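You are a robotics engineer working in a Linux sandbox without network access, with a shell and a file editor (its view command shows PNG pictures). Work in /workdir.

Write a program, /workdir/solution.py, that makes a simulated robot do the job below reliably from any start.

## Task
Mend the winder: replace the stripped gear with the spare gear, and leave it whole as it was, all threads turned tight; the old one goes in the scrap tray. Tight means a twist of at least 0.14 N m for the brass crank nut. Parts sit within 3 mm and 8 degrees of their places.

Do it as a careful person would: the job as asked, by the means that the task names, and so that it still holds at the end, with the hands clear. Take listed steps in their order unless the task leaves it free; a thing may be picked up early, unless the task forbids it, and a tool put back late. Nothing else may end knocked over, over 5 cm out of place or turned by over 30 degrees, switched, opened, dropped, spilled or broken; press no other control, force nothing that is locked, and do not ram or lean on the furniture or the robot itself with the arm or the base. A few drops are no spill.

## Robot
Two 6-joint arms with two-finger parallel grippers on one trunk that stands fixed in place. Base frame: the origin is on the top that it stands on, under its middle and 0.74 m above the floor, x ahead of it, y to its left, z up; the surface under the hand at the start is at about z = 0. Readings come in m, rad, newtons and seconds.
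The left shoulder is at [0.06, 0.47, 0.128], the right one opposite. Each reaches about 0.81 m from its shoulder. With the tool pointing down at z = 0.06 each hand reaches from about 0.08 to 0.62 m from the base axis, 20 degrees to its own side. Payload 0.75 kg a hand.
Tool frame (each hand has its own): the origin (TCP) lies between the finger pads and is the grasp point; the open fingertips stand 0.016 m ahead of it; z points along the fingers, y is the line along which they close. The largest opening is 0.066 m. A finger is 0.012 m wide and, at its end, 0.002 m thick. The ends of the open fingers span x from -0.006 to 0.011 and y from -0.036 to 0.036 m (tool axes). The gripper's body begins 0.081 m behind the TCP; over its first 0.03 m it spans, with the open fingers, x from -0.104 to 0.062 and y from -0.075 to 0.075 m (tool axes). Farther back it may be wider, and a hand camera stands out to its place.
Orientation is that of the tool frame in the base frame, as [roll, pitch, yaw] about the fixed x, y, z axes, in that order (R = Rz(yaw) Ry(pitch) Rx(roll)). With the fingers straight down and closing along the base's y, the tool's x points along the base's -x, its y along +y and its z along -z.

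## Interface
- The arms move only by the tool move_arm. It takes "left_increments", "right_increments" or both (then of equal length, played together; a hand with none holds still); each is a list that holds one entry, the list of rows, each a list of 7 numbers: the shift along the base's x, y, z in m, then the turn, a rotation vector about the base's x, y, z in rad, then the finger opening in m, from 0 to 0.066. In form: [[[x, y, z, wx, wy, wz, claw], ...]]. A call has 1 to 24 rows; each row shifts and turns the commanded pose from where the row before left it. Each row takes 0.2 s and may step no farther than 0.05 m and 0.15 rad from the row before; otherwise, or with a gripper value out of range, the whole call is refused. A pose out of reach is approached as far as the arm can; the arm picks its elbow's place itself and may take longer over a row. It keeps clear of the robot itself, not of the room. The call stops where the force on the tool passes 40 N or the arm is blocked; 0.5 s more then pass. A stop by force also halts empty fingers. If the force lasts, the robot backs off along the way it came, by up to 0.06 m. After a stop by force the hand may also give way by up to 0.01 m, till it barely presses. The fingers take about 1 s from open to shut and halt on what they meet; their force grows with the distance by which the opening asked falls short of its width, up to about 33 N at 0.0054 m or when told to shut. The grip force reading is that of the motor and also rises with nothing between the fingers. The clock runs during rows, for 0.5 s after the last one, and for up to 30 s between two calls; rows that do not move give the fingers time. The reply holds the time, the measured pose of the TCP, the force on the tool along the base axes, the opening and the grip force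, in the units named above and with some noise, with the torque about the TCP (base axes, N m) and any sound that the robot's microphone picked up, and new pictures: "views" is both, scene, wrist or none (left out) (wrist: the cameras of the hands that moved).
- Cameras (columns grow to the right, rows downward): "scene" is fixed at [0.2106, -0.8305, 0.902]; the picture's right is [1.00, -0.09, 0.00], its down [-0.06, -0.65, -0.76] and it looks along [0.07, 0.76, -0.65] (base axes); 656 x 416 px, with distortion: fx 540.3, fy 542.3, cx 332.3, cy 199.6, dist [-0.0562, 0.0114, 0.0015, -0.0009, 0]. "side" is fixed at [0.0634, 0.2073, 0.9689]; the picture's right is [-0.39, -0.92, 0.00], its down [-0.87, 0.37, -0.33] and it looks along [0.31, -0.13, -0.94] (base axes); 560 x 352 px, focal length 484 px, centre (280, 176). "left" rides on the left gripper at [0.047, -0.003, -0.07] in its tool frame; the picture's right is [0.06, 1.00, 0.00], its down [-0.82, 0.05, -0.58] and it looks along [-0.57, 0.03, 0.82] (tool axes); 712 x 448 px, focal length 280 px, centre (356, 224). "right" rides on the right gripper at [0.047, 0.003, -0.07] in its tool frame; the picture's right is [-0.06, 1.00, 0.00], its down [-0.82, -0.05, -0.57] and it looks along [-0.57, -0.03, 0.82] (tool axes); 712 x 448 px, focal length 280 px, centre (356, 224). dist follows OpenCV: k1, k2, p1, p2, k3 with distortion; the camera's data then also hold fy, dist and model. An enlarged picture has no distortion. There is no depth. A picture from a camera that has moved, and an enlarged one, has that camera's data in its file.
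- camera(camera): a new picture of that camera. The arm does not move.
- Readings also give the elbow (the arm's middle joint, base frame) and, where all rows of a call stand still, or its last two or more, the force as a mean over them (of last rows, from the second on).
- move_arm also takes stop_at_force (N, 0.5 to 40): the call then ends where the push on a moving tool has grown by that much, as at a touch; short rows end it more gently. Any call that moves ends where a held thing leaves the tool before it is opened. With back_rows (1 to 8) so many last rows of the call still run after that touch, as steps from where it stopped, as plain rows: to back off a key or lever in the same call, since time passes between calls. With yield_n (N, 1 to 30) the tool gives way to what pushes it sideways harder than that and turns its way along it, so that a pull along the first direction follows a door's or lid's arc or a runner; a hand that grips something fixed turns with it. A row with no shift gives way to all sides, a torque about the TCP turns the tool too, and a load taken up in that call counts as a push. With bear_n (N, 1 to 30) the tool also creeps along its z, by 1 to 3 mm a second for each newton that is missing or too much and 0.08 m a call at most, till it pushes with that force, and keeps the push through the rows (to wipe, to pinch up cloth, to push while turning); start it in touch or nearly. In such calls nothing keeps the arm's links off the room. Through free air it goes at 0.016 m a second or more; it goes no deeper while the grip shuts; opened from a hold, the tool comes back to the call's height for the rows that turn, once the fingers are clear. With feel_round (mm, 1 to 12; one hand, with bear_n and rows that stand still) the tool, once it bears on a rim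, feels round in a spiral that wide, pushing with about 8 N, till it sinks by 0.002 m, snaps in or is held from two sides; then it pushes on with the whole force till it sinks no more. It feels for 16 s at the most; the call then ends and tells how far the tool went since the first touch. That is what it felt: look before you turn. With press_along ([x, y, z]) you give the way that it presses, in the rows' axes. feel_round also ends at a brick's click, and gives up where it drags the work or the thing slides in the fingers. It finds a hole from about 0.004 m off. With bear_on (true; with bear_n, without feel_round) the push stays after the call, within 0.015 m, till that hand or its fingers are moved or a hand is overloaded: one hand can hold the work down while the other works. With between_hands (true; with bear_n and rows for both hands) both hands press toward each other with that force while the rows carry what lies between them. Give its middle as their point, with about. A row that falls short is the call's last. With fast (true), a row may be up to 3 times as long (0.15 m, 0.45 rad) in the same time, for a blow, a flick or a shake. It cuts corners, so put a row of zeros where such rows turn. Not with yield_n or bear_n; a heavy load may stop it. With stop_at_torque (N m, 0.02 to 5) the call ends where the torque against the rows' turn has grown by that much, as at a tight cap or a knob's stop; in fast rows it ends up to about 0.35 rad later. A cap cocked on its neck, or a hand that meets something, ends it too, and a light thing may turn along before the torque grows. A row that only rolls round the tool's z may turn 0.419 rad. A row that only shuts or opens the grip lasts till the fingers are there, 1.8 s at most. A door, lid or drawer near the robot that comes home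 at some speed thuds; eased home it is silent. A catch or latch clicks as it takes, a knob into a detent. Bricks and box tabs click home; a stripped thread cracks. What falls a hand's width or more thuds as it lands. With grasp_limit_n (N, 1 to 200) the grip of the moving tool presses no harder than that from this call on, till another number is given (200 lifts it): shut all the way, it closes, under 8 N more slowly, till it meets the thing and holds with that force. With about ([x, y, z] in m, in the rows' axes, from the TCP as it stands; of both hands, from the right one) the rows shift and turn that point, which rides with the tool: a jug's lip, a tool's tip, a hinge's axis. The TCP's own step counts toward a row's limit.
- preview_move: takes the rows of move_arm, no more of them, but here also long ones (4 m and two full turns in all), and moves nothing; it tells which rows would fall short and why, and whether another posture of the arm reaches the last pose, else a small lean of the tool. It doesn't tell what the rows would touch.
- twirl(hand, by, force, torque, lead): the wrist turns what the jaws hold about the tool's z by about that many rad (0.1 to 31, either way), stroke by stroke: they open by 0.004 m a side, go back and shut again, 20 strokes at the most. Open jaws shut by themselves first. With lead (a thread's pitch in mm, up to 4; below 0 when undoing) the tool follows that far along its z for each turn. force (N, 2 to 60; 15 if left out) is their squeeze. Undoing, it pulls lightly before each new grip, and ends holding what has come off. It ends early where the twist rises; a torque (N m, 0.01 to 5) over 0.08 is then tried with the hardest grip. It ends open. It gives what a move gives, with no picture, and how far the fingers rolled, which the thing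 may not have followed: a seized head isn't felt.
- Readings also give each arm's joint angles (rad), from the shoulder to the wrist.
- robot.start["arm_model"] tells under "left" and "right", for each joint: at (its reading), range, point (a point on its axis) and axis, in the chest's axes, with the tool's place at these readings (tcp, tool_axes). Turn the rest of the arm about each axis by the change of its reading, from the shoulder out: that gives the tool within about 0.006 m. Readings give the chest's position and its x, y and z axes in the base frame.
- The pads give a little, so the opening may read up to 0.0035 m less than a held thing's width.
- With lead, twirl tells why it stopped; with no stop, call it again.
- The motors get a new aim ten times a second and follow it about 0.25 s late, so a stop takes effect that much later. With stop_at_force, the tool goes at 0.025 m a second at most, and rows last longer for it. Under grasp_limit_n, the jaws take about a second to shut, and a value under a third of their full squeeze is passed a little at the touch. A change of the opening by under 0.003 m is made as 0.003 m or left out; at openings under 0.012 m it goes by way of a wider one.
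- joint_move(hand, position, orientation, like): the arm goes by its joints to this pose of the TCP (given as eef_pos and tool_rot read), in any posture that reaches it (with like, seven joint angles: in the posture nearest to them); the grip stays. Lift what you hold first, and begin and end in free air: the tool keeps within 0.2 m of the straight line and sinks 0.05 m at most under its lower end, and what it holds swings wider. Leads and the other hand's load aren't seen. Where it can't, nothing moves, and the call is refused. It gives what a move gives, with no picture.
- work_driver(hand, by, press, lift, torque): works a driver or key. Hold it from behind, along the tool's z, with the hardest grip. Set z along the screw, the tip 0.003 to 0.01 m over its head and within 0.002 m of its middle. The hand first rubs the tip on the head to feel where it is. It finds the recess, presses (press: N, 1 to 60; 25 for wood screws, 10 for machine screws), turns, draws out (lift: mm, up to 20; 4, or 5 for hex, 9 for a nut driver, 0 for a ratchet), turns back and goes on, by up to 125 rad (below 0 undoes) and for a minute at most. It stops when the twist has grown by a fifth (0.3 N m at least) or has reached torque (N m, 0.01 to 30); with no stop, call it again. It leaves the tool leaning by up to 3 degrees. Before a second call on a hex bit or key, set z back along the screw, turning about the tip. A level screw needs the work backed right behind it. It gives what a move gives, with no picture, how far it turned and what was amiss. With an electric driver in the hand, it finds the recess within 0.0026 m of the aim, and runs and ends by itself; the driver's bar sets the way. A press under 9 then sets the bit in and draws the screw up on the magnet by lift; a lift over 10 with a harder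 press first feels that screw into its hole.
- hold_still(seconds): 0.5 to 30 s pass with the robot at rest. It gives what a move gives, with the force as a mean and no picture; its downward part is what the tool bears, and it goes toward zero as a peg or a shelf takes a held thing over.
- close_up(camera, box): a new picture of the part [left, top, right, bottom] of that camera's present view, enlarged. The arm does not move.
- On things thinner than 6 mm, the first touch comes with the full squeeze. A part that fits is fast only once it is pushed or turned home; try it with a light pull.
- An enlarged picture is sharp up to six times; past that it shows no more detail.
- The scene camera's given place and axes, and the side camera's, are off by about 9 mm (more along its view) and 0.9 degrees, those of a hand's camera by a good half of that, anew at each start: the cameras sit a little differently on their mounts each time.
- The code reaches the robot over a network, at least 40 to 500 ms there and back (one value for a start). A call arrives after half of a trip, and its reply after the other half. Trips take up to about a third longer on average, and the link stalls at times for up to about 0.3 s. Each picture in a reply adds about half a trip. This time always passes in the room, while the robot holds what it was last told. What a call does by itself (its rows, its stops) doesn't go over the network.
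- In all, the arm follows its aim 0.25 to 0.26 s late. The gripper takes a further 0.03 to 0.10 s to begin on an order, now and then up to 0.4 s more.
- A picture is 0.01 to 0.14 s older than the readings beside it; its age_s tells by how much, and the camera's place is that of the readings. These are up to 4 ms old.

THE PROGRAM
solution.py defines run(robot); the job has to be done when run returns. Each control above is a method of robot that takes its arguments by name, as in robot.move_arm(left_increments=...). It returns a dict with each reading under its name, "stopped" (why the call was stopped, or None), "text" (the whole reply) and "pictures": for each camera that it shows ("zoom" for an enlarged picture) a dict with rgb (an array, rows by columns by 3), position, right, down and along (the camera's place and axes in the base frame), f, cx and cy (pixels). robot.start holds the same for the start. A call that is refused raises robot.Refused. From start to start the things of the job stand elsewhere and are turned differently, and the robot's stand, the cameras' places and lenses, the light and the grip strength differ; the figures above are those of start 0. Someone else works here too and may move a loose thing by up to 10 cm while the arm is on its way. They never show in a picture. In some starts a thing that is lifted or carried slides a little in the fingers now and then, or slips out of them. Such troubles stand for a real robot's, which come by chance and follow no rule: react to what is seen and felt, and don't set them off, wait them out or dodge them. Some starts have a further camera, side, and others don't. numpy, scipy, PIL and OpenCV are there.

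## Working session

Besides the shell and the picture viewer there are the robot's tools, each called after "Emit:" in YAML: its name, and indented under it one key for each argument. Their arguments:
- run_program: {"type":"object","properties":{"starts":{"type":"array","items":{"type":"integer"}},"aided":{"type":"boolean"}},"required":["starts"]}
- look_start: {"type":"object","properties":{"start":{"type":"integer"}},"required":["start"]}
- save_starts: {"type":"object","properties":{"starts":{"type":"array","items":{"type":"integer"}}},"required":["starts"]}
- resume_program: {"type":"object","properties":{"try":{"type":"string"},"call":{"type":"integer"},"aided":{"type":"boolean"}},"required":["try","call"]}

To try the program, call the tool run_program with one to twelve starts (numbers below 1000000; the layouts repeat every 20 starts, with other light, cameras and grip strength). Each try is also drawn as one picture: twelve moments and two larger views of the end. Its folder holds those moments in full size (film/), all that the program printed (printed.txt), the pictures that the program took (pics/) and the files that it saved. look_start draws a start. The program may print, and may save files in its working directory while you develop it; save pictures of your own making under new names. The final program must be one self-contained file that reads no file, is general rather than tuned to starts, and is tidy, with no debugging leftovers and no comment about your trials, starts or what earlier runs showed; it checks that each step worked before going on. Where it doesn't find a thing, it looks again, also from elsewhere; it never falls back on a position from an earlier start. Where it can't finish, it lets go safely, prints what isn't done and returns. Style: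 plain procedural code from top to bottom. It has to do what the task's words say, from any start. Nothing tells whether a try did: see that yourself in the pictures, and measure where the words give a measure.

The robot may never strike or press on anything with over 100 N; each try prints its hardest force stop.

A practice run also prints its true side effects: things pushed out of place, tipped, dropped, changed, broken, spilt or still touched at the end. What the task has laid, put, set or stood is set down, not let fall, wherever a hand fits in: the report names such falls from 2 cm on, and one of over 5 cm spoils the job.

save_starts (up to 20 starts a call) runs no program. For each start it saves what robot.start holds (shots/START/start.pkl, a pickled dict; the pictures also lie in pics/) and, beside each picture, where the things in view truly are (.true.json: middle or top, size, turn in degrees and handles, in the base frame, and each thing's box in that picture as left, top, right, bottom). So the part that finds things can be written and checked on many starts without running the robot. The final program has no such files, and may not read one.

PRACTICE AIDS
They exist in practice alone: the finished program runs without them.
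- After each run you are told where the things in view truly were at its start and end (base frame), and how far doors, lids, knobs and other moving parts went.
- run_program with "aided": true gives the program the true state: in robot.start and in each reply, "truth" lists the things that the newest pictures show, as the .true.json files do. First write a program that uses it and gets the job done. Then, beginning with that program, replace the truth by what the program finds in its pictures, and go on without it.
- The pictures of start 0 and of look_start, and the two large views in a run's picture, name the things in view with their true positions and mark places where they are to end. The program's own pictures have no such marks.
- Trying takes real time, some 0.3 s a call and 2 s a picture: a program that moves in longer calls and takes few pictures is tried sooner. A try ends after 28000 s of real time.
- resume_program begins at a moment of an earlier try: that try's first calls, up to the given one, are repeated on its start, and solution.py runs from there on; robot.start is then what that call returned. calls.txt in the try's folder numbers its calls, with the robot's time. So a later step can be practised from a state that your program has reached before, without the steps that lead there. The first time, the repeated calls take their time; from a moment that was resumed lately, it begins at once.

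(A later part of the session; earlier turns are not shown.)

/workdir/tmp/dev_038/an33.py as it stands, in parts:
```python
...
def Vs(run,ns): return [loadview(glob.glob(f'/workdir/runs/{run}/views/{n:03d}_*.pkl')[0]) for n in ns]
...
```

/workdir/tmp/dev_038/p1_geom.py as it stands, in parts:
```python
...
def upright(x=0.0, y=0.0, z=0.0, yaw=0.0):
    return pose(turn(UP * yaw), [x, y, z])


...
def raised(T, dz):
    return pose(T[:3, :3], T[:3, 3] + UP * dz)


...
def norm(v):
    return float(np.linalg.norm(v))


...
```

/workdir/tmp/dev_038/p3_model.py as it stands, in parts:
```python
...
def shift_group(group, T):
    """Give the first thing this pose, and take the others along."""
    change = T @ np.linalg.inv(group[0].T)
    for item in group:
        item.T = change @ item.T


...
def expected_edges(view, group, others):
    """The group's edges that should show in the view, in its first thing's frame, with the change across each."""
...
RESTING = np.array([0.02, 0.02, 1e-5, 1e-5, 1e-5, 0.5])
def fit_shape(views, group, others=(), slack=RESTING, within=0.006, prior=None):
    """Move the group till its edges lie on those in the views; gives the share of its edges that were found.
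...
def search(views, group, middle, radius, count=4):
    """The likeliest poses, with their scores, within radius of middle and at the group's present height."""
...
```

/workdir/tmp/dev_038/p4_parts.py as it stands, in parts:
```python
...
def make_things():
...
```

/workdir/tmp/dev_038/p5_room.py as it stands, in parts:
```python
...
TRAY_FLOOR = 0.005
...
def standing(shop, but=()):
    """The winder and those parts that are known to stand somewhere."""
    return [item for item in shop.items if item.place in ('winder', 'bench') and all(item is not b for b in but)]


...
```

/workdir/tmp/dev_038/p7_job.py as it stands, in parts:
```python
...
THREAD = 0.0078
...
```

```bash
cd /workdir/dev; cat p2_arm.py; cat x7.py x8.py; cat build.py ed.py
```

```text
from p1_geom import *
from dbg import note, keep, mm, checkpoint, stat
#---8<---

# ---------------------------------------------------------------- the arms
# The motors' readings are some millimetres and degrees off. Every hand picture that shows the grid refines a
# linear model of that error. Each joint sags under the arm's weight and stops short of its command by its
# friction; the commands make up for both, and end in the middle of the friction's band, where nothing creeps.

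JOINTS = [0, 1, 3, 4, 5, 6]
TIP = upright(0.0, 0.0, 0.016)
WIDE = 0.066
WRIST = 0.216
LINK = 0.303
LONGEST = 0.592
FRICTION = np.array([2.8, 10, 4.3, 2.3, 3.8, 3.3]) * 1e-3
SCATTER = np.array([0.6] * 3 + [2.0] * 3) * 1e-3
SAG = np.array([0, 0.052, 0.02, 0, 0, 0])
ERROR_SIZE = np.array([0.025] * 6 + [0.002] * 3 + [0.01] * 3 + [0.008] * 3 + [0.008] * 3 + [0.04] * 4)
ERROR_DRIFT = np.array([0] * 6 + [1e-4] * 3 + [4e-4] * 3 + [0] * 10)


def tool_reading(reply, name):
    return pose(Rotation.from_euler('xyz', reply[name + '_tool_rot']).as_matrix(), reply[name + '_eef_pos'])


def make_arm(robot, name, mat):
    start = robot.start
    model, chest = start['arm_model'][name], pose(np.transpose(start['chest axes']), start['chest position'])
    tool = pose(chest[:3, :3] @ np.transpose(model['tool_axes']), apply(chest, model['tcp']))
    arm = Record(robot=robot, name=name, mat=mat, zero=np.array(model['at'])[JOINTS], zero_tool=tool,
                 limits=np.array(model['range'])[JOINTS], points=apply(chest, model['point'])[JOINTS],
                 axes=unit(np.array(model['axis'])[JOINTS] @ chest[:3, :3].T),
                 claw=WIDE, error=np.zeros(len(ERROR_SIZE)), sightings=[], held=None, hold=None, width=0.0,
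                 mount=inv(tool_reading(start, name)) @ given_pose(start['pictures'][name]))
    take_readings(arm, start)
    arm.command = chain(arm, at_rest(arm, arm.q))[0]
    return arm


def chain(arm, q):
    """The tool's pose as read at these joint angles, and each joint's place and axis."""
    T, points, axes = np.eye(4), [], []
    for point, axis, rot in zip(arm.points, arm.axes, turn(arm.axes * (q - arm.zero)[:, None])):
        points.append(apply(T, point))
        axes.append(T[:3, :3] @ axis)
        T = T @ pose(rot, point - rot @ point)
    return T @ arm.zero_tool, np.array(points), np.array(axes)


def jacobian(points, axes, at):
    return np.vstack([np.cross(axes, at - points).T, axes.T])


def at_rest(arm, q):
    """The joint command under which the arm would rest at q if it had no friction."""
    _, points, axes = chain(arm, q)
    return q - SAG * np.sum(np.cross(points[4] - points, -UP) * axes, 1)


def friction_at(arm, q):
    """How far each joint stops short of its command; that grows with its load."""
    return FRICTION + 0.4 * np.abs(at_rest(arm, q) - q)


def error_terms(T, points, axes):
    """How the grip's pose answers to joint offsets, the hand's and the stand's seat, and the links' sag."""
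    J, rot, none = jacobian(points, axes, T[:3, 3]), T[:3, :3], np.zeros((3, 3))
    lever = np.sum(np.cross((points[4] + T[:3, 3]) / 2 - points, -UP) * axes, 1)
    return np.hstack([J, np.block([[rot, none], [none, rot]]), np.eye(6)[:, :3],
                      jacobian(np.zeros((3, 3)), np.eye(3), T[:3, 3]), (J * lever)[:, 1:5]])


def true_grip(arm, q):
    T, points, axes = chain(arm, q)
    T = T @ TIP
    return moved(T, error_terms(T, points, axes) @ arm.error), points, axes


def solve_joints(arm, goal, q, forward=true_grip):
    """Joint angles near q that bring the grip (or, with forward=chain, the tool as read) to the goal."""
    for _ in range(60):
        T, points, axes = forward(arm, q)
        miss, J = gap(goal, T), jacobian(points, axes, T[:3, 3])
        if np.abs(miss).max() < 2e-5:
            break
        step = np.linalg.solve(J.T @ J + 1e-5 * np.eye(6), J.T @ miss)
        q = q + step * min(1.0, 0.3 / np.abs(step).max())
    return q


def take_readings(arm, reply):
    arm.q = solve_joints(arm, tool_reading(reply, arm.name), np.array(reply[arm.name + '_joint angles'])[JOINTS], chain)
    arm.opening = reply[arm.name + '_grip_width']


def grip_pose(arm):
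    return true_grip(arm, arm.q)[0]


def learn_error(arm, q, camera, covariance):
    T, points, axes = chain(arm, q)
    T, seen = T @ TIP, camera @ arm.grip
    lever = np.eye(6)
    lever[:3, 3:] = np.cross(np.eye(3), seen[:3, 3] - camera[:3, 3]).T
    noise = lever @ covariance @ lever.T + np.diag([1.5e-4] * 3 + [8e-4] * 3) ** 2
    terms, doubt = error_terms(T, points, axes), arm.doubt + np.diag(ERROR_DRIFT ** 2)
    spread, news = terms @ doubt @ terms.T + noise, gap(seen, T) - terms @ arm.error
    if news @ np.linalg.solve(spread, news) > 400:
        arm.doubt = doubt + np.diag(10 * ERROR_DRIFT) ** 2
        return False
    gain = doubt @ terms.T @ np.linalg.inv(spread)
    arm.error, arm.doubt = arm.error + gain @ news, doubt - gain @ terms @ doubt
    return True


def hand_view(arm, reply):
    """The hand camera's picture in a reply, with the camera's true pose."""
    picture = reply['pictures'][arm.name]
    view = make_view(picture, grip_pose(arm) @ inv(arm.grip), arm.opening, arm.grip)
    found = grid_pose(view, arm.mat.phase)
    if found is not None:
        arm.sightings.append((arm.q, *found))
        if learn_error(arm, arm.q, *found):
            sharp = np.diag(found[1])[:3].max() < 3e-4 ** 2
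            view.T, view.exact = found[0] if sharp else grip_pose(arm) @ inv(arm.grip), True
    view.given = given_pose(picture)
    return view


def look(arm):
    view = hand_view(arm, send(arm, [arm.command], views='wrist'))
    if arm.held is not None:
        arm.held.T = view.T @ arm.grip @ arm.hold
    keep(view)  #DEV
    return view


def enlarge(arm, view, point, size):
    """An enlarged picture of what lies within size of the point, the hand not having moved since the view."""
    h, w = view.rgb.shape[:2]
    half = np.array([w / h, 1.0]) * np.clip(view.f * size / apply(inv(view.T), point)[2], h / 12, h / 2.2)
    middle = np.clip(project(view, point), half, np.array([w, h]) - half)
    box = [int(round(v)) for v in np.r_[middle - half, middle + half]]
    picture = arm.robot.close_up(camera=arm.name, box=box)['pictures']['zoom']
    return keep(make_view(picture, view.T @ inv(view.given) @ given_pose(picture), view.opening, view.grip))  #DEV
    return make_view(picture, view.T @ inv(view.given) @ given_pose(picture), view.opening, view.grip)


def has_dropped(arm):
    return arm.held is not None and arm.opening < max(arm.width - 0.005, arm.width / 3)


def send(arm, commands, claws=None, **options):
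    """Play these commanded tool poses, one a row."""
    claws = [arm.claw] * len(commands) if claws is None else claws
    rows, previous = [], arm.command
    for command, claw in zip(commands, claws):
        step = gap(command, previous)
        rolling = norm(step[:3]) < 1e-6 and norm(np.cross(step[3:], command[:3, 2])) < 1e-4
        parts = int(max(norm(step[:3]) / 0.048, norm(step[3:]) / (0.41 if rolling else 0.145))) + 1
        for left in range(parts, 0, -1):
            row = (step / parts if rolling else gap(command, arm.command) / left)
            row = np.r_[row[:3].round(4), row[3:].round(3)]
            rows.append([*map(float, row), float(np.clip(claw, 0, WIDE))])
            arm.command = moved(arm.command, row)
        previous = command
    arm.claw = claws[-1]
    for first in range(0, len(rows), 24):
        reply = arm.robot.move_arm(**{arm.name + '_increments': [rows[first:first + 24]]}, **options)
        take_readings(arm, reply)
        if reply['stopped']:
            arm.command = chain(arm, at_rest(arm, arm.q))[0]
            if 'stop_at_torque' in options and 'torque' in reply['stopped']:
                return reply
            raise Mishap(f'the {arm.name} arm was stopped: {reply["stopped"]}')
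        if has_dropped(arm):
            raise Mishap(f'the {arm.held.name} has left the fingers')
    return reply


def span(arm, T):
    """How far the wrist lies from the shoulder in this grip pose, or in each of these."""
    return np.linalg.norm(T[..., :3, 3] - WRIST * T[..., :3, 2] - arm.points[1], axis=-1)


def bearing(arm, T):
    return np.arctan2(T[..., 1, 3] - arm.points[1][1], T[..., 0, 3] - arm.points[1][0])


def twist(arm, T):
    """The last joint's turn in this grip pose."""
    return wrap(heading_of(T) - bearing(arm, T))


def within_reach(arm, T):
    """The pose, leaning outward if the arm would be too short for it."""
    axis = np.cross(T[:3, 3] - arm.points[1], UP)
    for lean in np.arange(0, 0.7, 0.004):
        leaning = pose(turn(unit(axis) * lean) @ T[:3, :3], T[:3, 3])
        if span(arm, leaning) < LONGEST:
            return leaning
    raise Failed(f'the {arm.name} arm cannot reach {T[:3, 3].round(2)}')


def line_of_poses(arm, start, goal, step):
    """Poses along the straight line to the goal, turning the way that the last joint allows."""
    spin = wrap(bearing(arm, goal) - bearing(arm, start)) + twist(arm, goal) - twist(arm, start)
    rest = gap(goal, pose(turn(UP * spin) @ start[:3, :3], start[:3, 3]))
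    count = int(max(norm(rest[:3]) / step, (abs(spin) + norm(rest[3:])) / min(0.13, 12 * step))) + 1
    return np.array([pose(turn(UP * spin * (s - 1)) @ turn(rest[3:] * s) @ turn(UP * spin) @ start[:3, :3],
                          start[:3, 3] + s * rest[:3]) for s in np.arange(1, count + 1) / count])


def follow(arm, path, learn=True, relax=True, dwell=1, least=0.001, **options):
    """Take the joints along the path, and from where they end learn how far the command has drifted."""
    mark, way, orders = path[0], np.zeros(6), []
    for i, q in enumerate(path[1:]):
        ahead = path[min(i + 3, len(path) - 1)] - mark
        going = np.abs(ahead) > least
        way = np.where(going, np.sign(ahead), way)
        if i == 0:
            orders.append(at_rest(arm, mark) + way * friction_at(arm, mark))
        mark = np.where(going, q, mark)
        orders.append(at_rest(arm, mark) + way * friction_at(arm, mark))
    orders += orders[-1:] * dwell + [at_rest(arm, mark)] * relax
    reply = send(arm, [chain(arm, order)[0] for order in orders], **options)
    stat(arm, path, mark, way, learn, relax, dwell)  #DEV
    if learn:
        miss, went = arm.q - mark, (arm.q - path[0]) * way
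        band = np.where(way == 0, friction_at(arm, mark), 0)
        drift = np.where((way == 0) | (went > 0.002), 0.5, 0.8) * (miss - np.clip(miss, -band, band))
        arm.command = chain(arm, orders[-1] + drift)[0]
    return reply


def move(arm, goal, step=0.025, **options):
    """Take the grip straight to the goal, by at most step a row."""
    path = [arm.q]
    for T in line_of_poses(arm, grip_pose(arm), goal, step):
        path.append(solve_joints(arm, within_reach(arm, T), path[-1]))
    return follow(arm, np.array(path), **options)


def settle(arm, goal, across=0.0006, angle=0.015):
    """Bring the grip about this near to the goal, stirring as few joints as will do."""
    goal = within_reach(arm, goal)
    for attempt in range(12):
        allowed = np.array([across, across, 0.001] + [angle] * 3) * (1 + 0.12 * max(attempt - 2, 0))
        T, points, axes = true_grip(arm, arm.q)
        miss, J = gap(goal, T) / allowed, jacobian(points, axes, T[:3, 3])
        if max(norm(miss[:2]), abs(miss[2]), norm(miss[3:])) < 1:
            break
        if attempt > 1 and T[2, 3] > goal[2, 3] + 0.005:
            raise Mishap(f'something is in the way of the {arm.name} hand')
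        scatter, best = np.linalg.solve(J, np.diag(SCATTER)), None
        for used in map(np.array, itertools.product((False, True), repeat=6)):
            A = J * used / allowed[:, None]
            change = np.linalg.solve(A.T @ A + np.eye(6), A.T @ miss)
            left = np.abs(miss - A @ change)
            cost = np.sum((A @ scatter) ** 2) + np.sum(left ** 2) + 60 * np.sum(np.maximum(left - 0.55, 0))
            if used.any() and (best is None or cost < best[0]):
                best = cost, change
        follow(arm, np.array([arm.q, arm.q + best[1]]), least=1e-5)
    note('  settled', attempt, mm(gap(grip_pose(arm), goal)))  #DEV


def swing(arm, q, dz):
    """The joint angles after the shoulder alone has raised the grip by dz."""
    T, points, axes = true_grip(arm, q)
    return q + np.eye(6)[1] * dz / jacobian(points, axes, T[:3, 3])[2, 1]


def over(arm, goal, height):
    """The pose from which the shoulder alone lowers the grip by height to the goal."""
    return true_grip(arm, swing(arm, solve_joints(arm, within_reach(arm, goal), arm.q), height))[0]


def dip(arm, angle=0.022, wiggle=0.0):
    """Lower the grip by the shoulder alone, which presses gently and straight; tells whether it went."""
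    before, step = arm.q, unit(swing(arm, arm.q, -0.01) - arm.q) * angle
    rolls = np.outer([0.5, 1, 0.8, 0.1, -0.6, -1, -0.7, 0] if wiggle else [], wiggle * np.eye(6)[5])
    follow(arm, before + np.vstack([np.linspace(0 * step, step, 4), step + rolls]), learn=False, least=1e-5)
    note('  dip', angle, wiggle, round((arm.q - before) @ step / angle ** 2, 2), round(grip_pose(arm)[2, 3] * 1e3, 1))  #DEV
    return (arm.q - before) @ step > 0.3 * angle ** 2


def set_fingers(arm, opening, **options):
    return send(arm, [arm.command] * 2, [opening] * 2, **options)


def find_fingers(arm, views):
    """Find the fingers in these views of the hand's camera, and learn the arm's error anew."""
    arm.grip, share = fit_grip(views, inv(arm.mount) @ TIP)
    note('fingers', arm.name, round(share, 2), mm(gap(arm.grip, inv(arm.mount) @ TIP)))  #DEV
    arm.error, arm.doubt = np.zeros(len(ERROR_SIZE)), np.diag(ERROR_SIZE ** 2)
    for sighting in arm.sightings:
        learn_error(arm, *sighting)
    for view in views:
        view.grip = arm.grip
    return share


def calibrate_hands(arms):
    """Find each hand's fingers in its camera, and tie the mat's grid to the base frame."""
    waves = np.zeros(2, complex)
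    for arm in arms:
        picture = arm.robot.start['pictures'][arm.name]
        find_fingers(arm, [make_view(picture, np.eye(4), arm.opening)])
        view = make_view(picture, grip_pose(arm) @ inv(arm.grip))
        found = grid_pose(view, np.zeros(2))
        if found is not None:
            waves += np.exp(2j * np.pi / GRID * gap(grip_pose(arm), found[0] @ arm.grip)[:2])
    arms[0].mat.phase = np.angle(waves) * GRID / (2 * np.pi)
    return [hand_view(arm, arm.robot.start) for arm in arms]

def run(robot):
    robot=rec.Rec(robot); shop=make_shop(robot); persist(shop,take_stock); plan_room(shop,nearest_arm(shop.arms,shop.base.T[:3,3]))
    for name,spot in shop.reserved.items(): note('reserved',name,mm(spot.T))
    checkpoint(shop,'end')

import json
def run(robot):
    robot=rec.Rec(robot); shop=make_shop(robot); persist(shop,take_stock); checkpoint(shop,'end')
    arm=shop.arms[0]; withdraw(shop,shop.arms[1])
    j=json.load(open('/workdir/runs/040_start54/pics/394_left.json')); G=given_pose(j)@inv(arm.mount)@TIP
    note('goal',mm(G),np.degrees(heading_of(G)))
    _move=robot.move_arm
    def say(tag):
        note(tag,mm(grip_pose(arm)),'cmd',mm(arm.command))
    G=fingers_down([*G[:2,3],0.008],heading_of(G)); arm.claw=0.055
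    try:
        r=travel(shop,arm,raised(G,0.02)); say('over'); note(r['text'][-400:])
        r=move(arm,G,0.005); say('down'); note(r['text'][-400:])
        r=move(arm,grip_pose(arm)@upright(z=-HOVER),0.008); say('up'); note(r['text'][-400:])
        for d in ([0,0,0.04],[0.03,0,0],[0,0.03,0],[-0.02,0,0]):
            note(d,robot.preview_move(left_increments=[[[*d,0,0,0,0.055]]])['text'][-400:])
        r=travel(shop,arm,fingers_down([0.25,0.45,0.25],0.0)); say('withdrawn'); note(r['text'][-400:])
    except Mishap as m: note('MISHAP',m); say('after')
"""build.py final | dev [checkpoint.pkl [steps]] : writes ../solution.py"""
import sys,glob,re
mode=sys.argv[1]; out=''
for f in sorted(glob.glob('/workdir/dev/p[1-9]_*.py')):
    if 'old' in f: continue
    t=open(f).read(); out+=t.split('#---8<---\n')[1] if '#---8<---' in t else t
    out+='\n'
out=out.rstrip()+'\n'
if mode=='final':
    out=''.join(l for l in out.splitlines(True) if '#DEV' not in l)
else:
    out="import sys; sys.path.insert(0,'/workdir/dev')\nfrom dbg import note,keep,mm,checkpoint,restore,stat\nimport dbg,rec,traceback\n"+out
    if len(sys.argv)>2 and sys.argv[2].endswith('.py'):
        out+=open(sys.argv[2]).read()
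    elif len(sys.argv)>2:
        n=int(re.search(r's(\d+)\.pkl',sys.argv[2]).group(1)); count=int(sys.argv[3]) if len(sys.argv)>3 else 99
        out+=f'''
def run(robot):
    robot=rec.Rec(robot,{n}); shop,first=restore(robot,{sys.argv[2]!r})
    steps=steps_of(shop); k=[s[0] for s in steps].index(first)
    for name,*step in steps[k:k+{count}]:
        checkpoint(shop,name); persist(shop,*step)
    checkpoint(shop,'end')
    if {count}==99:
        for arm in shop.arms: withdraw(shop,arm)
'''
    else:
        out+='''
_run=run
def run(robot):
    robot=rec.Rec(robot); _run(robot); note('END',f'sim {robot.t:.0f} wall {dbg.time.time()-dbg.T0:.0f}')
'''
open('/workdir/solution.py','w').write(out); print(len(out.splitlines()),'lines')
def sub(f,a,b):
    f='/workdir/dev/'+f; s=open(f).read(); assert s.count(a)>=1,(f,a); open(f,'w').write(s.replace(a,b))
```

```bash
cd /workdir; cp tmp/final_040.py solution.py; rm -rf tmp/dev_042; mkdir -p tmp/dev_042; cp dev/p[1-7]_*.py tmp/dev_042/; sed -n 95,132p dev/p3_model.py; cat dev/an33.py; cat dev/an31.py | head -30; ls runs; ls runs/041_start54 runs/041_start54/views | head -50; cat runs/041_start54/out.txt | head -30
```

```text
    """Points along a solid's edges, with the edges' directions."""
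    points, tangents, lines = [], [], []
    if solid.round:
        x, y, r0, r1, z0, z1 = solid.size
        for r, z in ((r0, z0), (r1, z1))[int(z1 - z0 < 2e-4):]:
            count = max(12, int(2 * np.pi * r / spacing))
            a = np.arange(count) * 2 * np.pi / count
            points.append(np.column_stack([x + r * np.cos(a), y + r * np.sin(a), 0 * a + z]))
            tangents.append(np.column_stack([-np.sin(a), np.cos(a), 0 * a]))
        graze = (r0 + (r1 - r0) * (eye[2] - z0) / (z1 - z0)) / max(np.hypot(eye[0] - x, eye[1] - y), 1e-6)
        if abs(graze) < 0.98:
            for a in np.arctan2(eye[1] - y, eye[0] - x) + np.array([-1, 1]) * np.arccos(graze):
                lines.append([[x + r * np.cos(a), y + r * np.sin(a), z] for r, z in ((r0, z0), (r1, z1))])
    else:
        corners = np.stack(np.meshgrid(*solid.size.reshape(3, 2), indexing='ij'), -1).reshape(8, 3)
        lines = [[corners[i], corners[i + k]] for k in (1, 2, 4) for i in range(8) if not i & k]
    for a, b in np.array(lines).reshape(-1, 2, 3):
        count = int(norm(b - a) / spacing)
        points.append(a + np.outer((np.arange(count) + 1) / (count + 1), b - a))
        tangents.append(np.tile(unit(b - a), (count, 1)))
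    return np.vstack(points), np.vstack(tangents)


def expected_edges(view, group, others):
    """The group's edges that should show in the view, in its first thing's frame, with the change across each."""
    things = list(group) + list(others)
    solids = [solid for item in things for solid in item.solids]
    rows, number = [], 0
    for item in group:
        eye = apply(inv(item.T), view.T[:3, 3])
        for solid in item.solids:
            if solid.edges:
                points, tangents = outline_of(solid, eye, max(4 * norm(eye - UP * solid.size[5]) / view.f, 0.0006))
                points, tangents = apply(item.T, points), tangents @ item.T[:3, :3].T
                rows.append(np.column_stack([points, tangents, [number] * len(points)]))
            number += 1
    rows = np.vstack(rows)
    pixels, normals = edge_normals(view, rows[:, :3], rows[:, 3:6])
from p7_job import *; from util import *; from dbg import *
def Vs(run,ns): return [loadview(glob.glob(f'/workdir/runs/{run}/views/{n:03d}_*.pkl')[0]) for n in ns]
def P(x,y,z,*e): return pose(Rotation.from_euler('xyz',e,degrees=True).as_matrix(),np.array([x,y,z])/1000)
if __name__=='__main__':
    shop=make_things(); c=shop.cover; ims=[]
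    for run,ns,T in (('032_start22',range(77,83),P(291.5,208,33.7,179.4,-5.5,56.7)),('032_start24',range(96,102),P(264.8,-59.6,34.6,178.1,-1,87)),('032_start30',range(49,55),P(266,-97.2,59.5,-179.9,25.7,-24))):
        vs=Vs(run,ns); out=[]
        for k,F in enumerate([np.eye(3),turn([np.pi,0,0]),turn([0,np.pi,0]),turn([0,0,np.pi])]):
            m=np.array([0.0142,0,0.01015]); c.T=T@pose(F,m-F@m); s=fit_shape(vs,[c],[],FREE,0.005); out.append((s,c.T)); print(run,k,round(s,2),mm(c.T))
        c.T=max(out,key=lambda o:o[0])[1]; ims.append(overlay(vs[3],[c]))
        if run=='032_start22':
            v=vs[3]; v2=vs[1]
            # profile across the walls at rim height
            for vv in (v,v2,vs[5]):
              for name,a,b in (('end-',[-0.070,0.005,0],[-0.058,0.005,0]),('end+',[0.098,0.005,0],[0.086,0.005,0]),('y-',[0.01,-0.047,0],[0.01,-0.035,0]),('y+',[0.01,0.047,0],[0.01,0.035,0])):
                pts=np.linspace(a,b,25); px=project(vv,apply(c.T,pts)); 
                if inside(vv,px).all(): print(name,sample(vv.rgb.astype(np.float32),px)[:,0].astype(int))
    mont(ims,3,'/workdir/tmp/m1.png',0.8,['a','b','c'])
# nominal grasps unchanged? and feasibility for dropped parts
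from p7_job import *
import glob,pickle,sys,time,re
from dbg import restore
def cps(run): return sorted(glob.glob(f'/workdir/runs/{run}/s[0-9]*.pkl'),key=lambda f:int(re.search(r's(\d+)\.pkl',f).group(1)))
if __name__=='__main__':
  for run in sorted(glob.glob('/workdir/runs/03[01]_*')):
    run=run.split('/')[-1]; out=[]
    for f in cps(run):
        shop,name=restore(None,f); arm=nearest_arm(shop.arms,shop.base.T[:3,3])
        item={'take the crank off':shop.crank,'take the cone off':shop.cone,'take the cover off':shop.cover,'put the stripped gear in the scrap tray':shop.old,'fit the spare gear':shop.spare,'fit the cover':shop.cover,'fit the cone':shop.cone,'fit the crank':shop.crank,'fit the nut':shop.nut}.get(name)
        if item is None: continue
        if item is shop.old and not reaches(arm,shop.scrap.T[:3,3]): arm=other_arm(shop,arm)
        t=taker_of(shop,arm,item); g=best_grasp(shop,t,item)
        out.append(f"{item.name[:3]}:{t.name[0]}{g.cost:.1f}"+('S' if g.width!=item.width or tilt_of(g.T)<3.1 or abs(g.T[2,3]-item.grasp[2])>1e-4 else ''))
    print(run,' '.join(out),flush=True)
002_start7
003_start7
004_start7
005_start0
006_start0
007_start2
008_start14
009_start14
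010_start14
011_start14
011_start7
012_start14
013_start14
014_start14
015_start14
016_start14
017_start14
018_start14
019_start14
020_start14
021_start14
022_start14
023_start0
023_start14
023_start2
023_start7
024_start1
024_start10
024_start3
025_start11
025_start12
025_start15
025_start4
025_start5
025_start6
025_start8
025_start9
026_start4
027_start8
028_start8
029_start8
030_start20
030_start22
030_start24
030_start25
030_start26
030_start27
030_start29
030_start31
030_start32
030_start33
031_start21
031_start23
031_start28
031_start30
031_start34
031_start35
031_start36
031_start37
031_start38
031_start39
031_start45
032_start21
032_start22
032_start23
032_start24
032_start27
032_start30
032_start34
032_start36
033_start22
034_start24
035_start30
036_start25
036_start26
036_start28
036_start29
036_start31
036_start35
036_start37
036_start39
037_start40
037_start41
037_start42
037_start43
037_start44
037_start46
037_start47
037_start48
037_start49
037_start50
037_start51
037_start52
038_start20
038_start21
038_start23
038_start27
038_start29
038_start33
038_start35
038_start38
039_start20
039_start21
039_start22
039_start24
039_start26
039_start27
039_start30
039_start35
040_start53
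040_start54
040_start55
040_start56
040_start57
040_start58
040_start59
040_start60
040_start61
040_start62
040_start63
040_start64
041_start54
042_start54
runs/041_start54:
calls.txt
film
film.png
log.pkl
out.txt
pics
printed.txt
s21.pkl
solution.py
stat.pkl
views

runs/041_start54/views:
001_survey.pkl
002_survey.pkl
003_survey.pkl
004_survey.pkl
005_survey.pkl
006_survey.pkl
007_survey.pkl
008_survey.pkl
0 v0 fingers left 0.99 [1.8 5.4 -6.9 | 0.3 0.2 0.1]
0 v0 fingers right 0.83 [4.3 -4.8 3.6 | -0.1 0.2 0.5]
21 v8 fingers left 0.99 [1.8 5.4 -6.9 | 0.3 0.1 0.1]
21 v8 fingers right 0.9 [4.3 -4.7 3.5 | -0.1 0.3 0.5]
21 v8 found winder 0.76 [238.1 136.5 0.0 | -0.0 -0.0 -90.3]
21 v8 found scrap tray 0.91 [235.9 105.9 -0.0 | 0.0 0.0 -90.5]
21 v8 found spare gear 0.82 [206.3 -72.6 5.0 | 0.0 0.0 -0.0]
21 v8 found blue tray 0.92 [312.2 451.7 0.0 | -0.0 0.0 85.3]
21 v8 reserved cover [305.0 430.0 5.0 | 0.0 0.0 0.0]
21 v8 reserved cone [395.0 190.0 0.0 | 0.0 0.0 -60.0]
21 v8 == end sim 44 wall 79
```

```bash
cd /workdir; cat dev/p4_parts.py; sed -n 1,60p dev/p1_geom.py; cat dev/an37.py
```

```text
from p3_model import *
#---8<---

# ---------------------------------------------------------------- the winder's parts and the trays
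# Each part's frame lies in the middle of its underside; the winder's x runs from the cone toward the crank.
# seat: the part's place on the winder (x, z). grasp: the point taken, in its frame. headings: the hand's turns
# that suit it. symmetry: the turn after which it fits again. opening, width: of the fingers, open and on it.
# entries: heights over its seat where it meets a pin or a shank. stems: the pieces by which it can be taken
# however it lies, each with its middle (x, z), its width, and the hand's leans from the part's top that reach it.

ROUND = np.arange(12) * np.pi / 6
LENGTHWISE = [np.pi / 2, -np.pi / 2]


def thing(name, solids, **facts):
    return Record(name=name, solids=solids, T=np.eye(4), place=None, **facts)


def part(name, solids, seat, grasp, headings, symmetry, opening, width, entries, *stems):
    return thing(name, solids, seat=upright(seat[0] / 1000, 0, seat[1] / 1000), grasp=np.array(grasp) / 1000,
                 headings=headings, symmetry=symmetry, opening=opening / 1000, width=width / 1000,
                 entries=np.array(entries) / 1000, stems=stems, failed=[])


def stem(x, z, width, leans=(0.0, 2.8), headings=np.arange(48) * np.pi / 24):
    return Record(point=np.array([x, 0, z]) / 1000, width=width / 1000, leans=leans, headings=headings)


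def middle_gear(name, colour):
    solids = [drum(colour, 0, 0, 21, 21, 0, 10, rough=1.5), drum(colour, 0, 0, 8.6, 8.6, 10, 16, edges=None),
              drum('shade', 0, 0, 4.33, 4.33, 16, 16.05), drum('shade', 0, 0, 4.33, 4.33, -0.05, 0)]
    return part(name, solids, (-7.5, 16), (0, 0, 2.2), ROUND, np.pi / 6, 55, 40.7, [16], stem(0, 5, 40.7))


def shafted_gear(name, x, radius, top):
    solids = [drum('black', 0, 0, radius, radius, 0, 10, rough=1.5), drum('black', 0, 0, 10, 10, 10, 35.5),
              block('black', -6.7, 6.7, -6.7, 6.7, 35.5, top)]
    return thing(name, solids, seat=upright(x / 1000, 0, 0.016))


def make_things():
    base = [block('wood', -102.1, 102.1, -55.1, 55.1, 4, 13.4),
            block('wood', -101.55, 101.55, -54.55, 54.55, 13.4, 14.6),
            block('wood', -99, 99, -52, 52, 14.6, 16, edges=None),
            drum('steel', 50, 0, 4, 4, 16, 78, edges='any'), drum('steel', 50, 0, 4, 3, 78, 80, edges='any'),
            drum('steel', -7.5, 0, 3.8, 2, 16, 31.8, edges=None), drum('steel', -92, 45, 2, 2, 16, 90, edges=None),
            drum('steel', -95, 42, 9, 9, 90, 107, edges=None)]
    cover = [block('red', -65.8, 94.2, -43, 43, 17.3, 20.3), block('red', -5.3, 6.7, -21.5, 21.5, 20.3, 34)]
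    cover += [block('red', -65.8, 94.2, y, y + 3, 0, 17.3) for y in (-43, 40)]
    cover += [block('red', x, x + 3, -40, 40, 0, 17.3) for x in (-65.8, 91.2)]
    cover += [drum('black', x, 0, 10.7, 10.7, z, z + 0.05) for x in (50, -43.6) for z in (20.3, 17.25)]
    cone = [drum('white', 0, 0, 38, 38, 0.3, 2.5), drum('white', 0, 0, 19.5, 19.5, 2.5, 11),
            drum('white', 0, 0, 19.5, 13.8, 11, 89.2), drum('shade', 0, 0, 9.9, 9.9, 89.2, 89.25)]
    crank = [drum('red', 0, 0, 13.8, 13.8, 0.2, 15.8), block('red', 10, 41, -7.9, 7.9, 0.2, 9.2),
             drum('black', 35, 0, 8.8, 8.8, 14.5, 36.2), drum('black', 35, 0, 5, 5, 9.2, 14.5, edges=None),
             block('black', -7.25, 7.25, -7.25, 7.25, 15.8, 15.85, edges='any')]
    nut = [drum('brass', 0, 0, 14.7, 14.7, 3.9, 14.5, None), drum('brass', 0, 0, 14.7, 14.7, 14.5, 14.6, 'any', 0.4),
           drum('hole', 0, 0, 4.2, 4.2, 14.6, 14.65, 'any'), drum('brass', 0, 0, 14.7, 14.7, 3.895, 3.9, 'any', 0.4),
           drum('brass', 0, 0, 8.5, 8.5, 0, 3.85, None), drum('hole', 0, 0, 4.6, 4.6, -0.05, 0, 'any', 0.4)]
    end_walls = [stem(x, 7, 2.1, (2.1, 2.8), LENGTHWISE) for x in (-64.3, 92.7)]
    return Record(
        base=thing('winder', base),
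        large=shafted_gear('large gear', 50, 35.5, 52), pinion=shafted_gear('pinion', -43.6, 15, 50),
        old=middle_gear('stripped gear', 'amber'), spare=middle_gear('spare gear', 'white'),
        cover=part('cover', cover, (0, 16.1), (0.7, 0, 23), LENGTHWISE, 2 * np.pi, 28, 11.1, [35, 18],
                   stem(0.7, 29, 11.1, (0.0, 1.0), LENGTHWISE), *end_walls),
        cone=part('cone', cone, (-43.6, 52.2), (0, 0, 63), ROUND, 2 * np.pi, 50, 29.7, [14], stem(0, 62, 30.5)),
        crank=part('crank', crank, (50, 52.3), (0, 0, 3.2), [0.0, np.pi], 2 * np.pi, 40, 25.8, [16],
                   stem(35, 27, 16.5)),
        nut=part('nut', nut, (50, 76.6), (0, 0, 4), ROUND, np.pi / 6, 38, 28.3, [3.4], stem(0, 9.2, 28.3)),
        scrap=thing('scrap tray', [block('black', -64.7, 64.7, -49.3, 49.3, 21.2, 25.2, rough=0.6),
                                   block('black', -62.6, 62.6, -47.1, 47.1, 0, 21.2, rough=0.6)]),
        tray=thing('blue tray', [block('blue', -130, 130, -150, 150, 9.6, 12.2)]))
"""Mend the winder: take off its nut, crank, cone and cover, swap the stripped gear for the spare, and rebuild it.

The hand cameras find their true pose from the grid on the mat. Each part is a model of blocks and drums, which is
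fitted to their pictures before the part is taken, while it is held and after it has been put on the winder. A step
that goes wrong is done anew, after a search for whatever has moved or dropped.
"""
import itertools
from types import SimpleNamespace as Record

import cv2
import numpy as np
from scipy.ndimage import gaussian_filter, map_coordinates
from scipy.spatial.transform import Rotation


class Failed(Exception):
    """A step that cannot be completed."""


class Mishap(Exception):
    """A step that went wrong and can be tried again."""


# ---------------------------------------------------------------- geometry

UP = np.array([0.0, 0.0, 1.0])


def turn(rotvec):
    return Rotation.from_rotvec(rotvec).as_matrix()


def pose(rot, pos):
    T = np.eye(4)
    T[:3, :3], T[:3, 3] = rot, pos
    return T


def upright(x=0.0, y=0.0, z=0.0, yaw=0.0):
    return pose(turn(UP * yaw), [x, y, z])


def inv(T):
    return pose(T[:3, :3].T, -T[:3, :3].T @ T[:3, 3])


def apply(T, points):
    return np.asarray(points) @ T[:3, :3].T + T[:3, 3]


def apply_each(poses, points):
    return np.einsum('nab,mb->nma', poses[:, :3, :3], points) + poses[:, None, :3, 3]


def gap(A, B):
    """The shift and the turn that take pose B to pose A."""
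    return np.r_[A[:3, 3] - B[:3, 3], Rotation.from_matrix(A[:3, :3] @ B[:3, :3].T).as_rotvec()]


def moved(T, step):
"""regression of find_part on all saved searches: an37.py k n [filter]"""
from an33 import *; from an31 import cps; import p6_handle,time,sys,re,dbg
p6_handle.note=lambda *a:None
cases=[]
for f in sorted(glob.glob('/workdir/runs/03[2-9]_*/out.txt')):
    run=f.split('/')[-2]; L=open(f).read().split('\n')
    if not cps(run): continue
    for i,l in enumerate(L):
        m=re.match(r'(\d+) v(\d+) look_for (.*) 0 \[',l)
        if not m: continue
        rest=list(itertools.takewhile(lambda s:' look_for ' not in s and ' grasp ' not in s and 'FAILED' not in s,L[i+1:]))
        closes=[int(s.split()[1][1:]) for s in rest if '  poses' in s]; found=[s for s in rest if ' free ' in s]
        cases.append((run,int(m[1]),int(m[2]),m[3],closes,found[0].split(' free ')[1] if found else None))
k,n=int(sys.argv[1]),int(sys.argv[2])
for run,call,v,name,closes,found in [c for c in cases if len(sys.argv)<4 or any(a in f'{c[0]}:{c[2]}' for a in sys.argv[3:])][k::n]:
    cp=[c for c in cps(run) if int(re.search(r's(\d+)\.pkl',c)[1])<=call]
    if not cp or not closes: continue
    vs=Vs(run,range(v-2,v+1)); shop,_=restore(None,cp[-1])
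    for key,(T,pl) in [i for i in vs[0].things.items() if i[0]!='lost']: getattr(shop,key).T=T; getattr(shop,key).place=pl
    item=[i for i in shop.items if i.name==name][0]
    sets=[Vs(run,range(c-5,c+1)) for c in closes]; asked=[]
    def la(shop,point,size):
        asked.append((point*1e3).round().tolist()); return min(sets,key=lambda s:sum(norm(project(w,point)-[356,224]) for w in s[1::2]))
    p6_handle.look_around=la; t=time.time()
    ok=find_part(shop,item,vs,apply(item.T,bounds(item)[0]),0.14)
    print(run,v,'was',found,'| now',ok,mm(item.T),len(asked),len(closes),round(time.time()-t),flush=True)
```

```bash
cd /workdir/dev; cat > an45.py <<'EOF'
"""survey regression: prints share, visible, score of each candidate"""
from an33 import *; import sys,re,time,p3_model
def visible(views, group, others):
    shown, whole = (sum(len(expected_edges(view, group, things).points) for view in views) for things in (others, []))
    return min(shown / max(whole, 1), 1.0)
def fs(views, group, others, middle, radius):
    places, within = search(views, group, middle, radius)
    fits = []
    for score, T in places:
        shift_group(group, T)
        share = fit_shape(views, group, others, RESTING, within + 0.002)
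        vis=visible(views,group,others)
        fits.append((share * score*vis, share, group[0].T,vis,score))
    fits.sort(key=lambda f:-f[0])
    shift_group(group, fits[0][2])
    return fits
runs=[r.split('/')[-1] for r in sorted(glob.glob('/workdir/runs/041_*')+glob.glob('/workdir/runs/037_*')+glob.glob('/workdir/runs/031_*')+glob.glob('/workdir/runs/030_*'))][::-1]
k,n=int(sys.argv[1]),int(sys.argv[2])
for run in runs[k::n]:
    try: vs=Vs(run,range(1,9))
    except Exception as e: print(run,'no views'); continue
    shop=make_things(); shop.items = [shop.base, shop.large, shop.pinion, shop.old, shop.spare, shop.cover, shop.cone, shop.crank, shop.nut]
    for item in shop.items[1:]: item.T = item.seat.copy()
    shop.nut.T, shop.spare.T = raised(shop.nut.seat, -THREAD), upright(z=TRAY_FLOOR)
    winder = [item for item in shop.items if item is not shop.spare]; out=[]
    for group in (winder, [shop.scrap], [shop.spare], [shop.tray]):
        fits=fs(vs,group,standing(shop),(0.3,0.0),0.5)
        other=[f for f in fits[1:] if norm(f[2][:2,3]-fits[0][2][:2,3])>0.02][:1]
        out.append(group[0].name[:5]+' '+' / '.join(f'{f[1]:.2f} v{f[3]:.2f} s{f[4]:.2f} {(f[2][:2,3]*1e3).round().astype(int)}' for f in fits[:1]+other))
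        for item in group: item.place='winder' if group is winder else 'bench'
    print(run,' | '.join(out),flush=True)
EOF
(timeout 560 python3 an45.py 0 2 > ../tmp/s0.txt 2>&1 &  timeout 560 python3 an45.py 1 2 > ../tmp/s1.txt 2>&1; wait); cat ../tmp/s0.txt ../tmp/s1.txt
```

```text
041_start54 winde 0.80 v1.00 s0.65 [238 137] / 0.55 v1.00 s0.35 [239 224] | scrap 0.75 v1.00 s0.72 [ 413 -103] / 0.45 v0.31 s0.61 [245 109] | spare 0.81 v1.00 s0.82 [206 -73] / 0.40 v1.00 s0.33 [ 481 -349] | blue  0.95 v0.99 s0.51 [312 452] / 0.80 v0.99 s0.45 [334 471]
037_start51 winde 0.84 v1.00 s0.62 [345  84] / 0.42 v1.00 s0.32 [349 172] | scrap 0.67 v0.99 s0.68 [ 430 -126] / 0.28 v1.00 s0.62 [567  42] | spare 0.79 v1.00 s0.81 [ 242 -123] / 0.37 v1.00 s0.35 [ 477 -354] | blue  0.96 v0.95 s0.72 [318 425] / 0.71 v0.95 s0.56 [341 442]
037_start49 winde 0.86 v1.00 s0.59 [369 133] / 0.23 v1.00 s0.34 [ 202 -124] | scrap 0.78 v1.00 s0.71 [ 421 -113] / 0.46 v0.34 s0.61 [373 102] | spare 0.82 v1.00 s0.84 [228 -96] / 0.35 v1.00 s0.39 [  9 108] | blue  0.88 v0.92 s0.64 [308 412] / 0.74 v0.92 s0.47 [331 431]
037_start47 winde 0.89 v1.00 s0.58 [214 -84] / 0.36 v1.00 s0.36 [212 -25] | scrap 0.85 v1.00 s0.73 [ 423 -326] / 0.47 v1.00 s0.56 [ 408 -343] | spare 0.80 v1.00 s0.62 [ 237 -297] / 0.41 v1.00 s0.33 [ 278 -258] | blue  0.95 v1.00 s0.47 [310 254] / 0.31 v1.00 s0.39 [637  27]
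037_start44 winde 0.86 v1.00 s0.64 [381  90] / 0.24 v1.00 s0.35 [355  -7] | scrap 0.72 v1.00 s0.63 [ 429 -132] / 0.19 v0.99 s0.57 [563 -20] | spare 0.82 v1.00 s0.80 [ 209 -101] / 0.43 v1.00 s0.35 [ 12 102] | blue  0.97 v0.94 s0.76 [337 364] / 0.68 v0.95 s0.58 [356 385]
037_start42 winde 0.83 v1.00 s0.57 [399 144] / 0.34 v1.00 s0.31 [439 196] | scrap 0.74 v1.00 s0.67 [ 420 -113] / 0.42 v1.00 s0.61 [557  25] | spare 0.77 v1.00 s0.83 [ 245 -101] / 0.41 v1.00 s0.36 [278 -54] | blue  0.97 v0.94 s0.57 [336 434] / 0.77 v0.94 s0.48 [354 455]
037_start40 winde 0.86 v1.00 s0.58 [357 111] / 0.49 v1.00 s0.34 [324 192] | scrap 0.75 v1.00 s0.62 [ 425 -109] / 0.54 v0.30 s0.62 [368  83] | spare 0.84 v1.00 s0.84 [ 254 -130] / 0.43 v1.00 s0.31 [ 281 -473] | blue  0.95 v0.96 s0.53 [331 441] / 0.77 v0.96 s0.55 [353 460]
031_start39 winde 0.88 v1.00 s0.60 [ 401 -116] / 0.34 v1.00 s0.34 [ 426 -175] | scrap 0.76 v0.99 s0.67 [ 415 -351] / 0.43 v1.00 s0.51 [ 398 -365] | spare 0.65 v1.00 s0.53 [ 222 -283] / 0.37 v1.00 s0.37 [ 13 -89] | blue  0.94 v1.00 s0.79 [309 250] / 0.69 v1.00 s0.59 [329 270]
031_start37 winde 0.87 v1.00 s0.64 [220  81] / 0.56 v1.00 s0.33 [200 166] | scrap 0.71 v1.00 s0.63 [ 405 -132] / 0.32 v1.00 s0.59 [561  23] | spare 0.82 v1.00 s0.77 [ 211 -122] / 0.41 v1.00 s0.37 [ 475 -358] | blue  0.94 v1.00 s0.57 [315 402] / 0.30 v1.00 s0.42 [ 456 -442]
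031_start35 winde 0.87 v1.00 s0.65 [ 311 -101] / 0.43 v1.00 s0.38 [ 239 -169] | scrap 0.86 v0.98 s0.70 [ 444 -298] / 0.45 v1.00 s0.54 [ 428 -314] | spare 0.46 v0.99 s0.33 [527  26] / 0.30 v1.00 s0.34 [ 15 -88] | blue  0.94 v1.00 s0.52 [314 250] / 0.44 v0.94 s0.44 [642 -11]
031_start30 winde 0.88 v1.00 s0.64 [236 -64] / 0.36 v1.00 s0.33 [ 176 -144] | scrap 0.75 v1.00 s0.67 [ 438 -338] / 0.42 v1.00 s0.54 [ 424 -355] | spare 0.78 v1.00 s0.69 [ 245 -267] / 0.33 v1.00 s0.36 [ 287 -304] | blue  0.96 v1.00 s0.78 [312 254] / 0.58 v1.00 s0.50 [338 266]
031_start23 winde 0.85 v1.00 s0.61 [330 131] / 0.41 v1.00 s0.35 [280 203] | scrap 0.86 v1.00 s0.68 [423 -87] / 0.25 v1.00 s0.58 [570  62] | spare 0.82 v1.00 s0.83 [ 252 -127] / 0.37 v1.00 s0.39 [ 473 -348] | blue  0.97 v0.99 s0.73 [335 463] / 0.83 v0.99 s0.64 [354 484]
030_start33 winde 0.83 v1.00 s0.64 [222 106] / 0.33 v1.00 s0.37 [231  67] | scrap 0.67 v1.00 s0.67 [ 426 -127] / 0.34 v1.00 s0.59 [559  28] | spare 0.83 v1.00 s0.80 [ 212 -106] / 0.39 v1.00 s0.36 [ 12 108] | blue  0.94 v1.00 s0.54 [339 425] / 0.72 v1.00 s0.43 [357 447]
030_start31 winde 0.80 v1.00 s0.60 [345  84] / 0.25 v1.00 s0.37 [337 -14] | scrap 0.78 v0.99 s0.67 [ 429 -126] / 0.29 v1.00 s0.61 [569  41] | spare 0.80 v1.00 s0.82 [ 242 -123] / 0.42 v1.00 s0.33 [ 484 -350] | blue  0.93 v0.94 s0.71 [318 425] / 0.71 v0.95 s0.55 [341 442]
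030_start27 winde 0.88 v1.00 s0.56 [214 -83] / 0.30 v1.00 s0.31 [ 182 -116] | scrap 0.82 v1.00 s0.65 [ 423 -326] / 0.44 v1.00 s0.53 [ 409 -342] | spare 0.75 v1.00 s0.61 [ 237 -297] / 0.40 v1.00 s0.36 [ 278 -258] | blue  0.96 v1.00 s0.46 [309 254] / 0.41 v1.00 s0.41 [637  28]
030_start25 winde 0.83 v1.00 s0.65 [189  92] / 0.38 v1.00 s0.36 [194 123] | scrap 0.73 v1.00 s0.71 [ 410 -122] / 0.37 v1.00 s0.60 [552  14] | spare 0.78 v1.00 s0.73 [ 211 -122] / 0.35 v1.00 s0.35 [ 474 -354] | blue  0.95 v0.99 s0.52 [320 427] / 0.76 v0.99 s0.51 [342 445]
030_start22 winde 0.86 v1.00 s0.56 [398 144] / 0.26 v1.00 s0.32 [ 245 -136] | scrap 0.72 v1.00 s0.67 [ 419 -113] / 0.29 v1.00 s0.58 [560  24] | spare 0.83 v1.00 s0.84 [ 244 -100] / 0.41 v1.00 s0.35 [ 477 -354] | blue  0.97 v0.94 s0.57 [335 434] / 0.64 v0.95 s0.46 [354 456]
037_start52 winde 0.85 v1.00 s0.64 [321  99] / 0.41 v1.00 s0.36 [283 151] | scrap 0.72 v1.00 s0.65 [ 405 -125] / 0.24 v1.00 s0.58 [573  29] | spare 0.84 v1.00 s0.83 [ 262 -136] / 0.38 v1.00 s0.35 [ 476 -359] | blue  0.97 v0.97 s0.74 [330 438] / 0.81 v0.97 s0.65 [346 461]
037_start50 winde 0.88 v1.00 s0.60 [236 -62] / 0.35 v1.00 s0.35 [ 186 -130] | scrap 0.84 v1.00 s0.68 [ 439 -336] / 0.45 v1.00 s0.52 [ 425 -355] | spare 0.71 v1.00 s0.75 [ 245 -266] / 0.40 v1.00 s0.38 [ 13 -88] | blue  0.96 v1.00 s0.78 [313 256] / 0.58 v1.00 s0.55 [338 268]
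037_start48 winde 0.85 v1.00 s0.61 [230 139] / 0.42 v1.00 s0.34 [209 199] | scrap 0.82 v1.00 s0.71 [ 417 -107] / 0.29 v1.00 s0.57 [573  23] | spare 0.85 v1.00 s0.85 [236 -72] / 0.39 v1.00 s0.38 [ 12 103] | blue  0.96 v1.00 s0.78 [344 405] / 0.68 v1.00 s0.63 [364 425]
037_start46 winde 0.86 v1.00 s0.66 [369  91] / 0.40 v1.00 s0.33 [431 152] | scrap 0.76 v1.00 s0.69 [ 425 -112] / 0.37 v1.00 s0.65 [558  28] | spare 0.83 v1.00 s0.83 [ 239 -125] / 0.37 v1.00 s0.38 [ 475 -353] | blue  0.91 v1.00 s0.56 [325 436] / 0.71 v1.00 s0.48 [350 452]
037_start43 winde 0.84 v1.00 s0.63 [329 130] / 0.39 v1.00 s0.35 [280 202] | scrap 0.85 v1.00 s0.67 [422 -88] / 0.25 v1.00 s0.58 [562  59] | spare 0.82 v1.00 s0.83 [ 251 -128] / 0.35 v1.00 s0.36 [ 474 -349] | blue  0.96 v0.99 s0.73 [334 462] / 0.73 v0.99 s0.63 [354 482]
037_start41 winde 0.81 v1.00 s0.66 [241 134] / 0.42 v1.00 s0.39 [217 193] | scrap 0.79 v1.00 s0.72 [466 -92] / 0.35 v1.00 s0.55 [564 126] | spare 0.84 v1.00 s0.76 [ 212 -128] / 0.37 v1.00 s0.35 [520 165] | blue  0.96 v1.00 s0.69 [317 424] / 0.78 v1.00 s0.60 [338 443]
031_start45 winde 0.82 v1.00 s0.65 [189  92] / 0.33 v1.00 s0.36 [195 123] | scrap 0.74 v1.00 s0.70 [ 410 -123] / 0.27 v1.00 s0.57 [556  10] | spare 0.82 v1.00 s0.79 [ 211 -122] / 0.36 v1.00 s0.34 [ 474 -356] | blue  0.94 v1.00 s0.52 [320 426] / 0.77 v0.99 s0.51 [342 445]
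031_start38 winde 0.86 v1.00 s0.61 [306  87] / 0.39 v1.00 s0.33 [258 130] | scrap 0.77 v0.99 s0.63 [ 409 -112] / 0.21 v1.00 s0.58 [550 -21] | spare 0.81 v1.00 s0.83 [ 267 -125] / 0.42 v1.00 s0.34 [311 -90] | blue  0.95 v0.99 s0.73 [347 451] / 0.71 v0.99 s0.62 [367 471]
031_start36 winde 0.89 v1.00 s0.68 [390 128] / 0.38 v1.00 s0.34 [413 160] | scrap 0.76 v1.00 s0.67 [ 416 -149] / 0.23 v1.00 s0.62 [568  24] | spare 0.77 v1.00 s0.77 [ 251 -137] / 0.37 v1.00 s0.35 [292 -96] | blue  0.95 v1.00 s0.65 [314 444] / 0.77 v1.00 s0.52 [336 462]
031_start34 winde 0.80 v1.00 s0.65 [240 131] / 0.54 v1.00 s0.36 [240 218] | scrap 0.76 v1.00 s0.68 [ 414 -108] / 0.28 v1.00 s0.62 [569  48] | spare 0.84 v1.00 s0.82 [208 -78] / 0.32 v1.00 s0.36 [ 12 101] | blue  0.96 v0.99 s0.52 [314 446] / 0.79 v0.99 s0.47 [336 465]
031_start28 winde 0.75 v1.00 s0.60 [230 138] / 0.39 v1.00 s0.34 [210 199] | scrap 0.78 v1.00 s0.71 [ 417 -108] / 0.19 v1.00 s0.54 [574  20] | spare 0.86 v1.00 s0.85 [236 -73] / 0.46 v1.00 s0.40 [278 -36] | blue  0.96 v1.00 s0.78 [344 404] / 0.70 v1.00 s0.64 [364 424]
031_start21 winde 0.79 v1.00 s0.65 [240 133] / 0.42 v1.00 s0.39 [216 194] | scrap 0.83 v1.00 s0.73 [465 -92] / 0.19 v1.00 s0.52 [ 1 12] | spare 0.78 v1.00 s0.79 [ 211 -128] / 0.42 v1.00 s0.35 [ 259 -161] | blue  0.95 v0.98 s0.67 [316 424] / 0.77 v0.99 s0.58 [337 443]
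030_start32 winde 0.86 v1.00 s0.60 [320  99] / 0.35 v1.00 s0.37 [282 150] | scrap 0.75 v1.00 s0.65 [ 404 -126] / 0.17 v0.52 s0.53 [326  43] | spare 0.81 v1.00 s0.82 [ 261 -137] / 0.45 v1.00 s0.37 [527  57] | blue  0.96 v0.96 s0.73 [330 438] / 0.80 v0.96 s0.63 [346 461]
030_start29 winde 0.84 v1.00 s0.59 [369 134] / 0.36 v1.00 s0.35 [317 170] | scrap 0.78 v1.00 s0.68 [ 421 -112] / 0.26 v1.00 s0.63 [550  40] | spare 0.81 v1.00 s0.84 [228 -95] / 0.39 v1.00 s0.32 [ 480 -347] | blue  0.93 v0.92 s0.66 [309 413] / 0.73 v0.92 s0.50 [331 431]
030_start26 winde 0.87 v1.00 s0.66 [370  91] / 0.38 v1.00 s0.34 [431 152] | scrap 0.79 v1.00 s0.70 [ 426 -112] / 0.30 v0.99 s0.58 [561  29] | spare 0.79 v1.00 s0.82 [ 239 -126] / 0.42 v1.00 s0.34 [ 287 -158] | blue  0.90 v1.00 s0.56 [325 436] / 0.70 v1.00 s0.47 [350 452]
030_start24 winde 0.87 v1.00 s0.63 [382  90] / 0.45 v1.00 s0.32 [400 175] | scrap 0.66 v1.00 s0.63 [ 430 -132] / 0.25 v1.00 s0.55 [556 -14] | spare 0.83 v1.00 s0.78 [ 209 -101] / 0.38 v1.00 s0.33 [ 476 -357] | blue  0.96 v0.94 s0.73 [337 364] / 0.71 v0.95 s0.58 [356 385]
030_start20 winde 0.88 v1.00 s0.57 [356 111] / 0.29 v1.00 s0.34 [377  61] | scrap 0.73 v1.00 s0.64 [ 425 -109] / 0.62 v0.36 s0.62 [367  83] | spare 0.82 v1.00 s0.82 [ 254 -130] / 0.35 v1.00 s0.37 [ 477 -352] | blue  0.96 v0.96 s0.57 [331 441] / 0.77 v0.96 s0.57 [353 460]
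```

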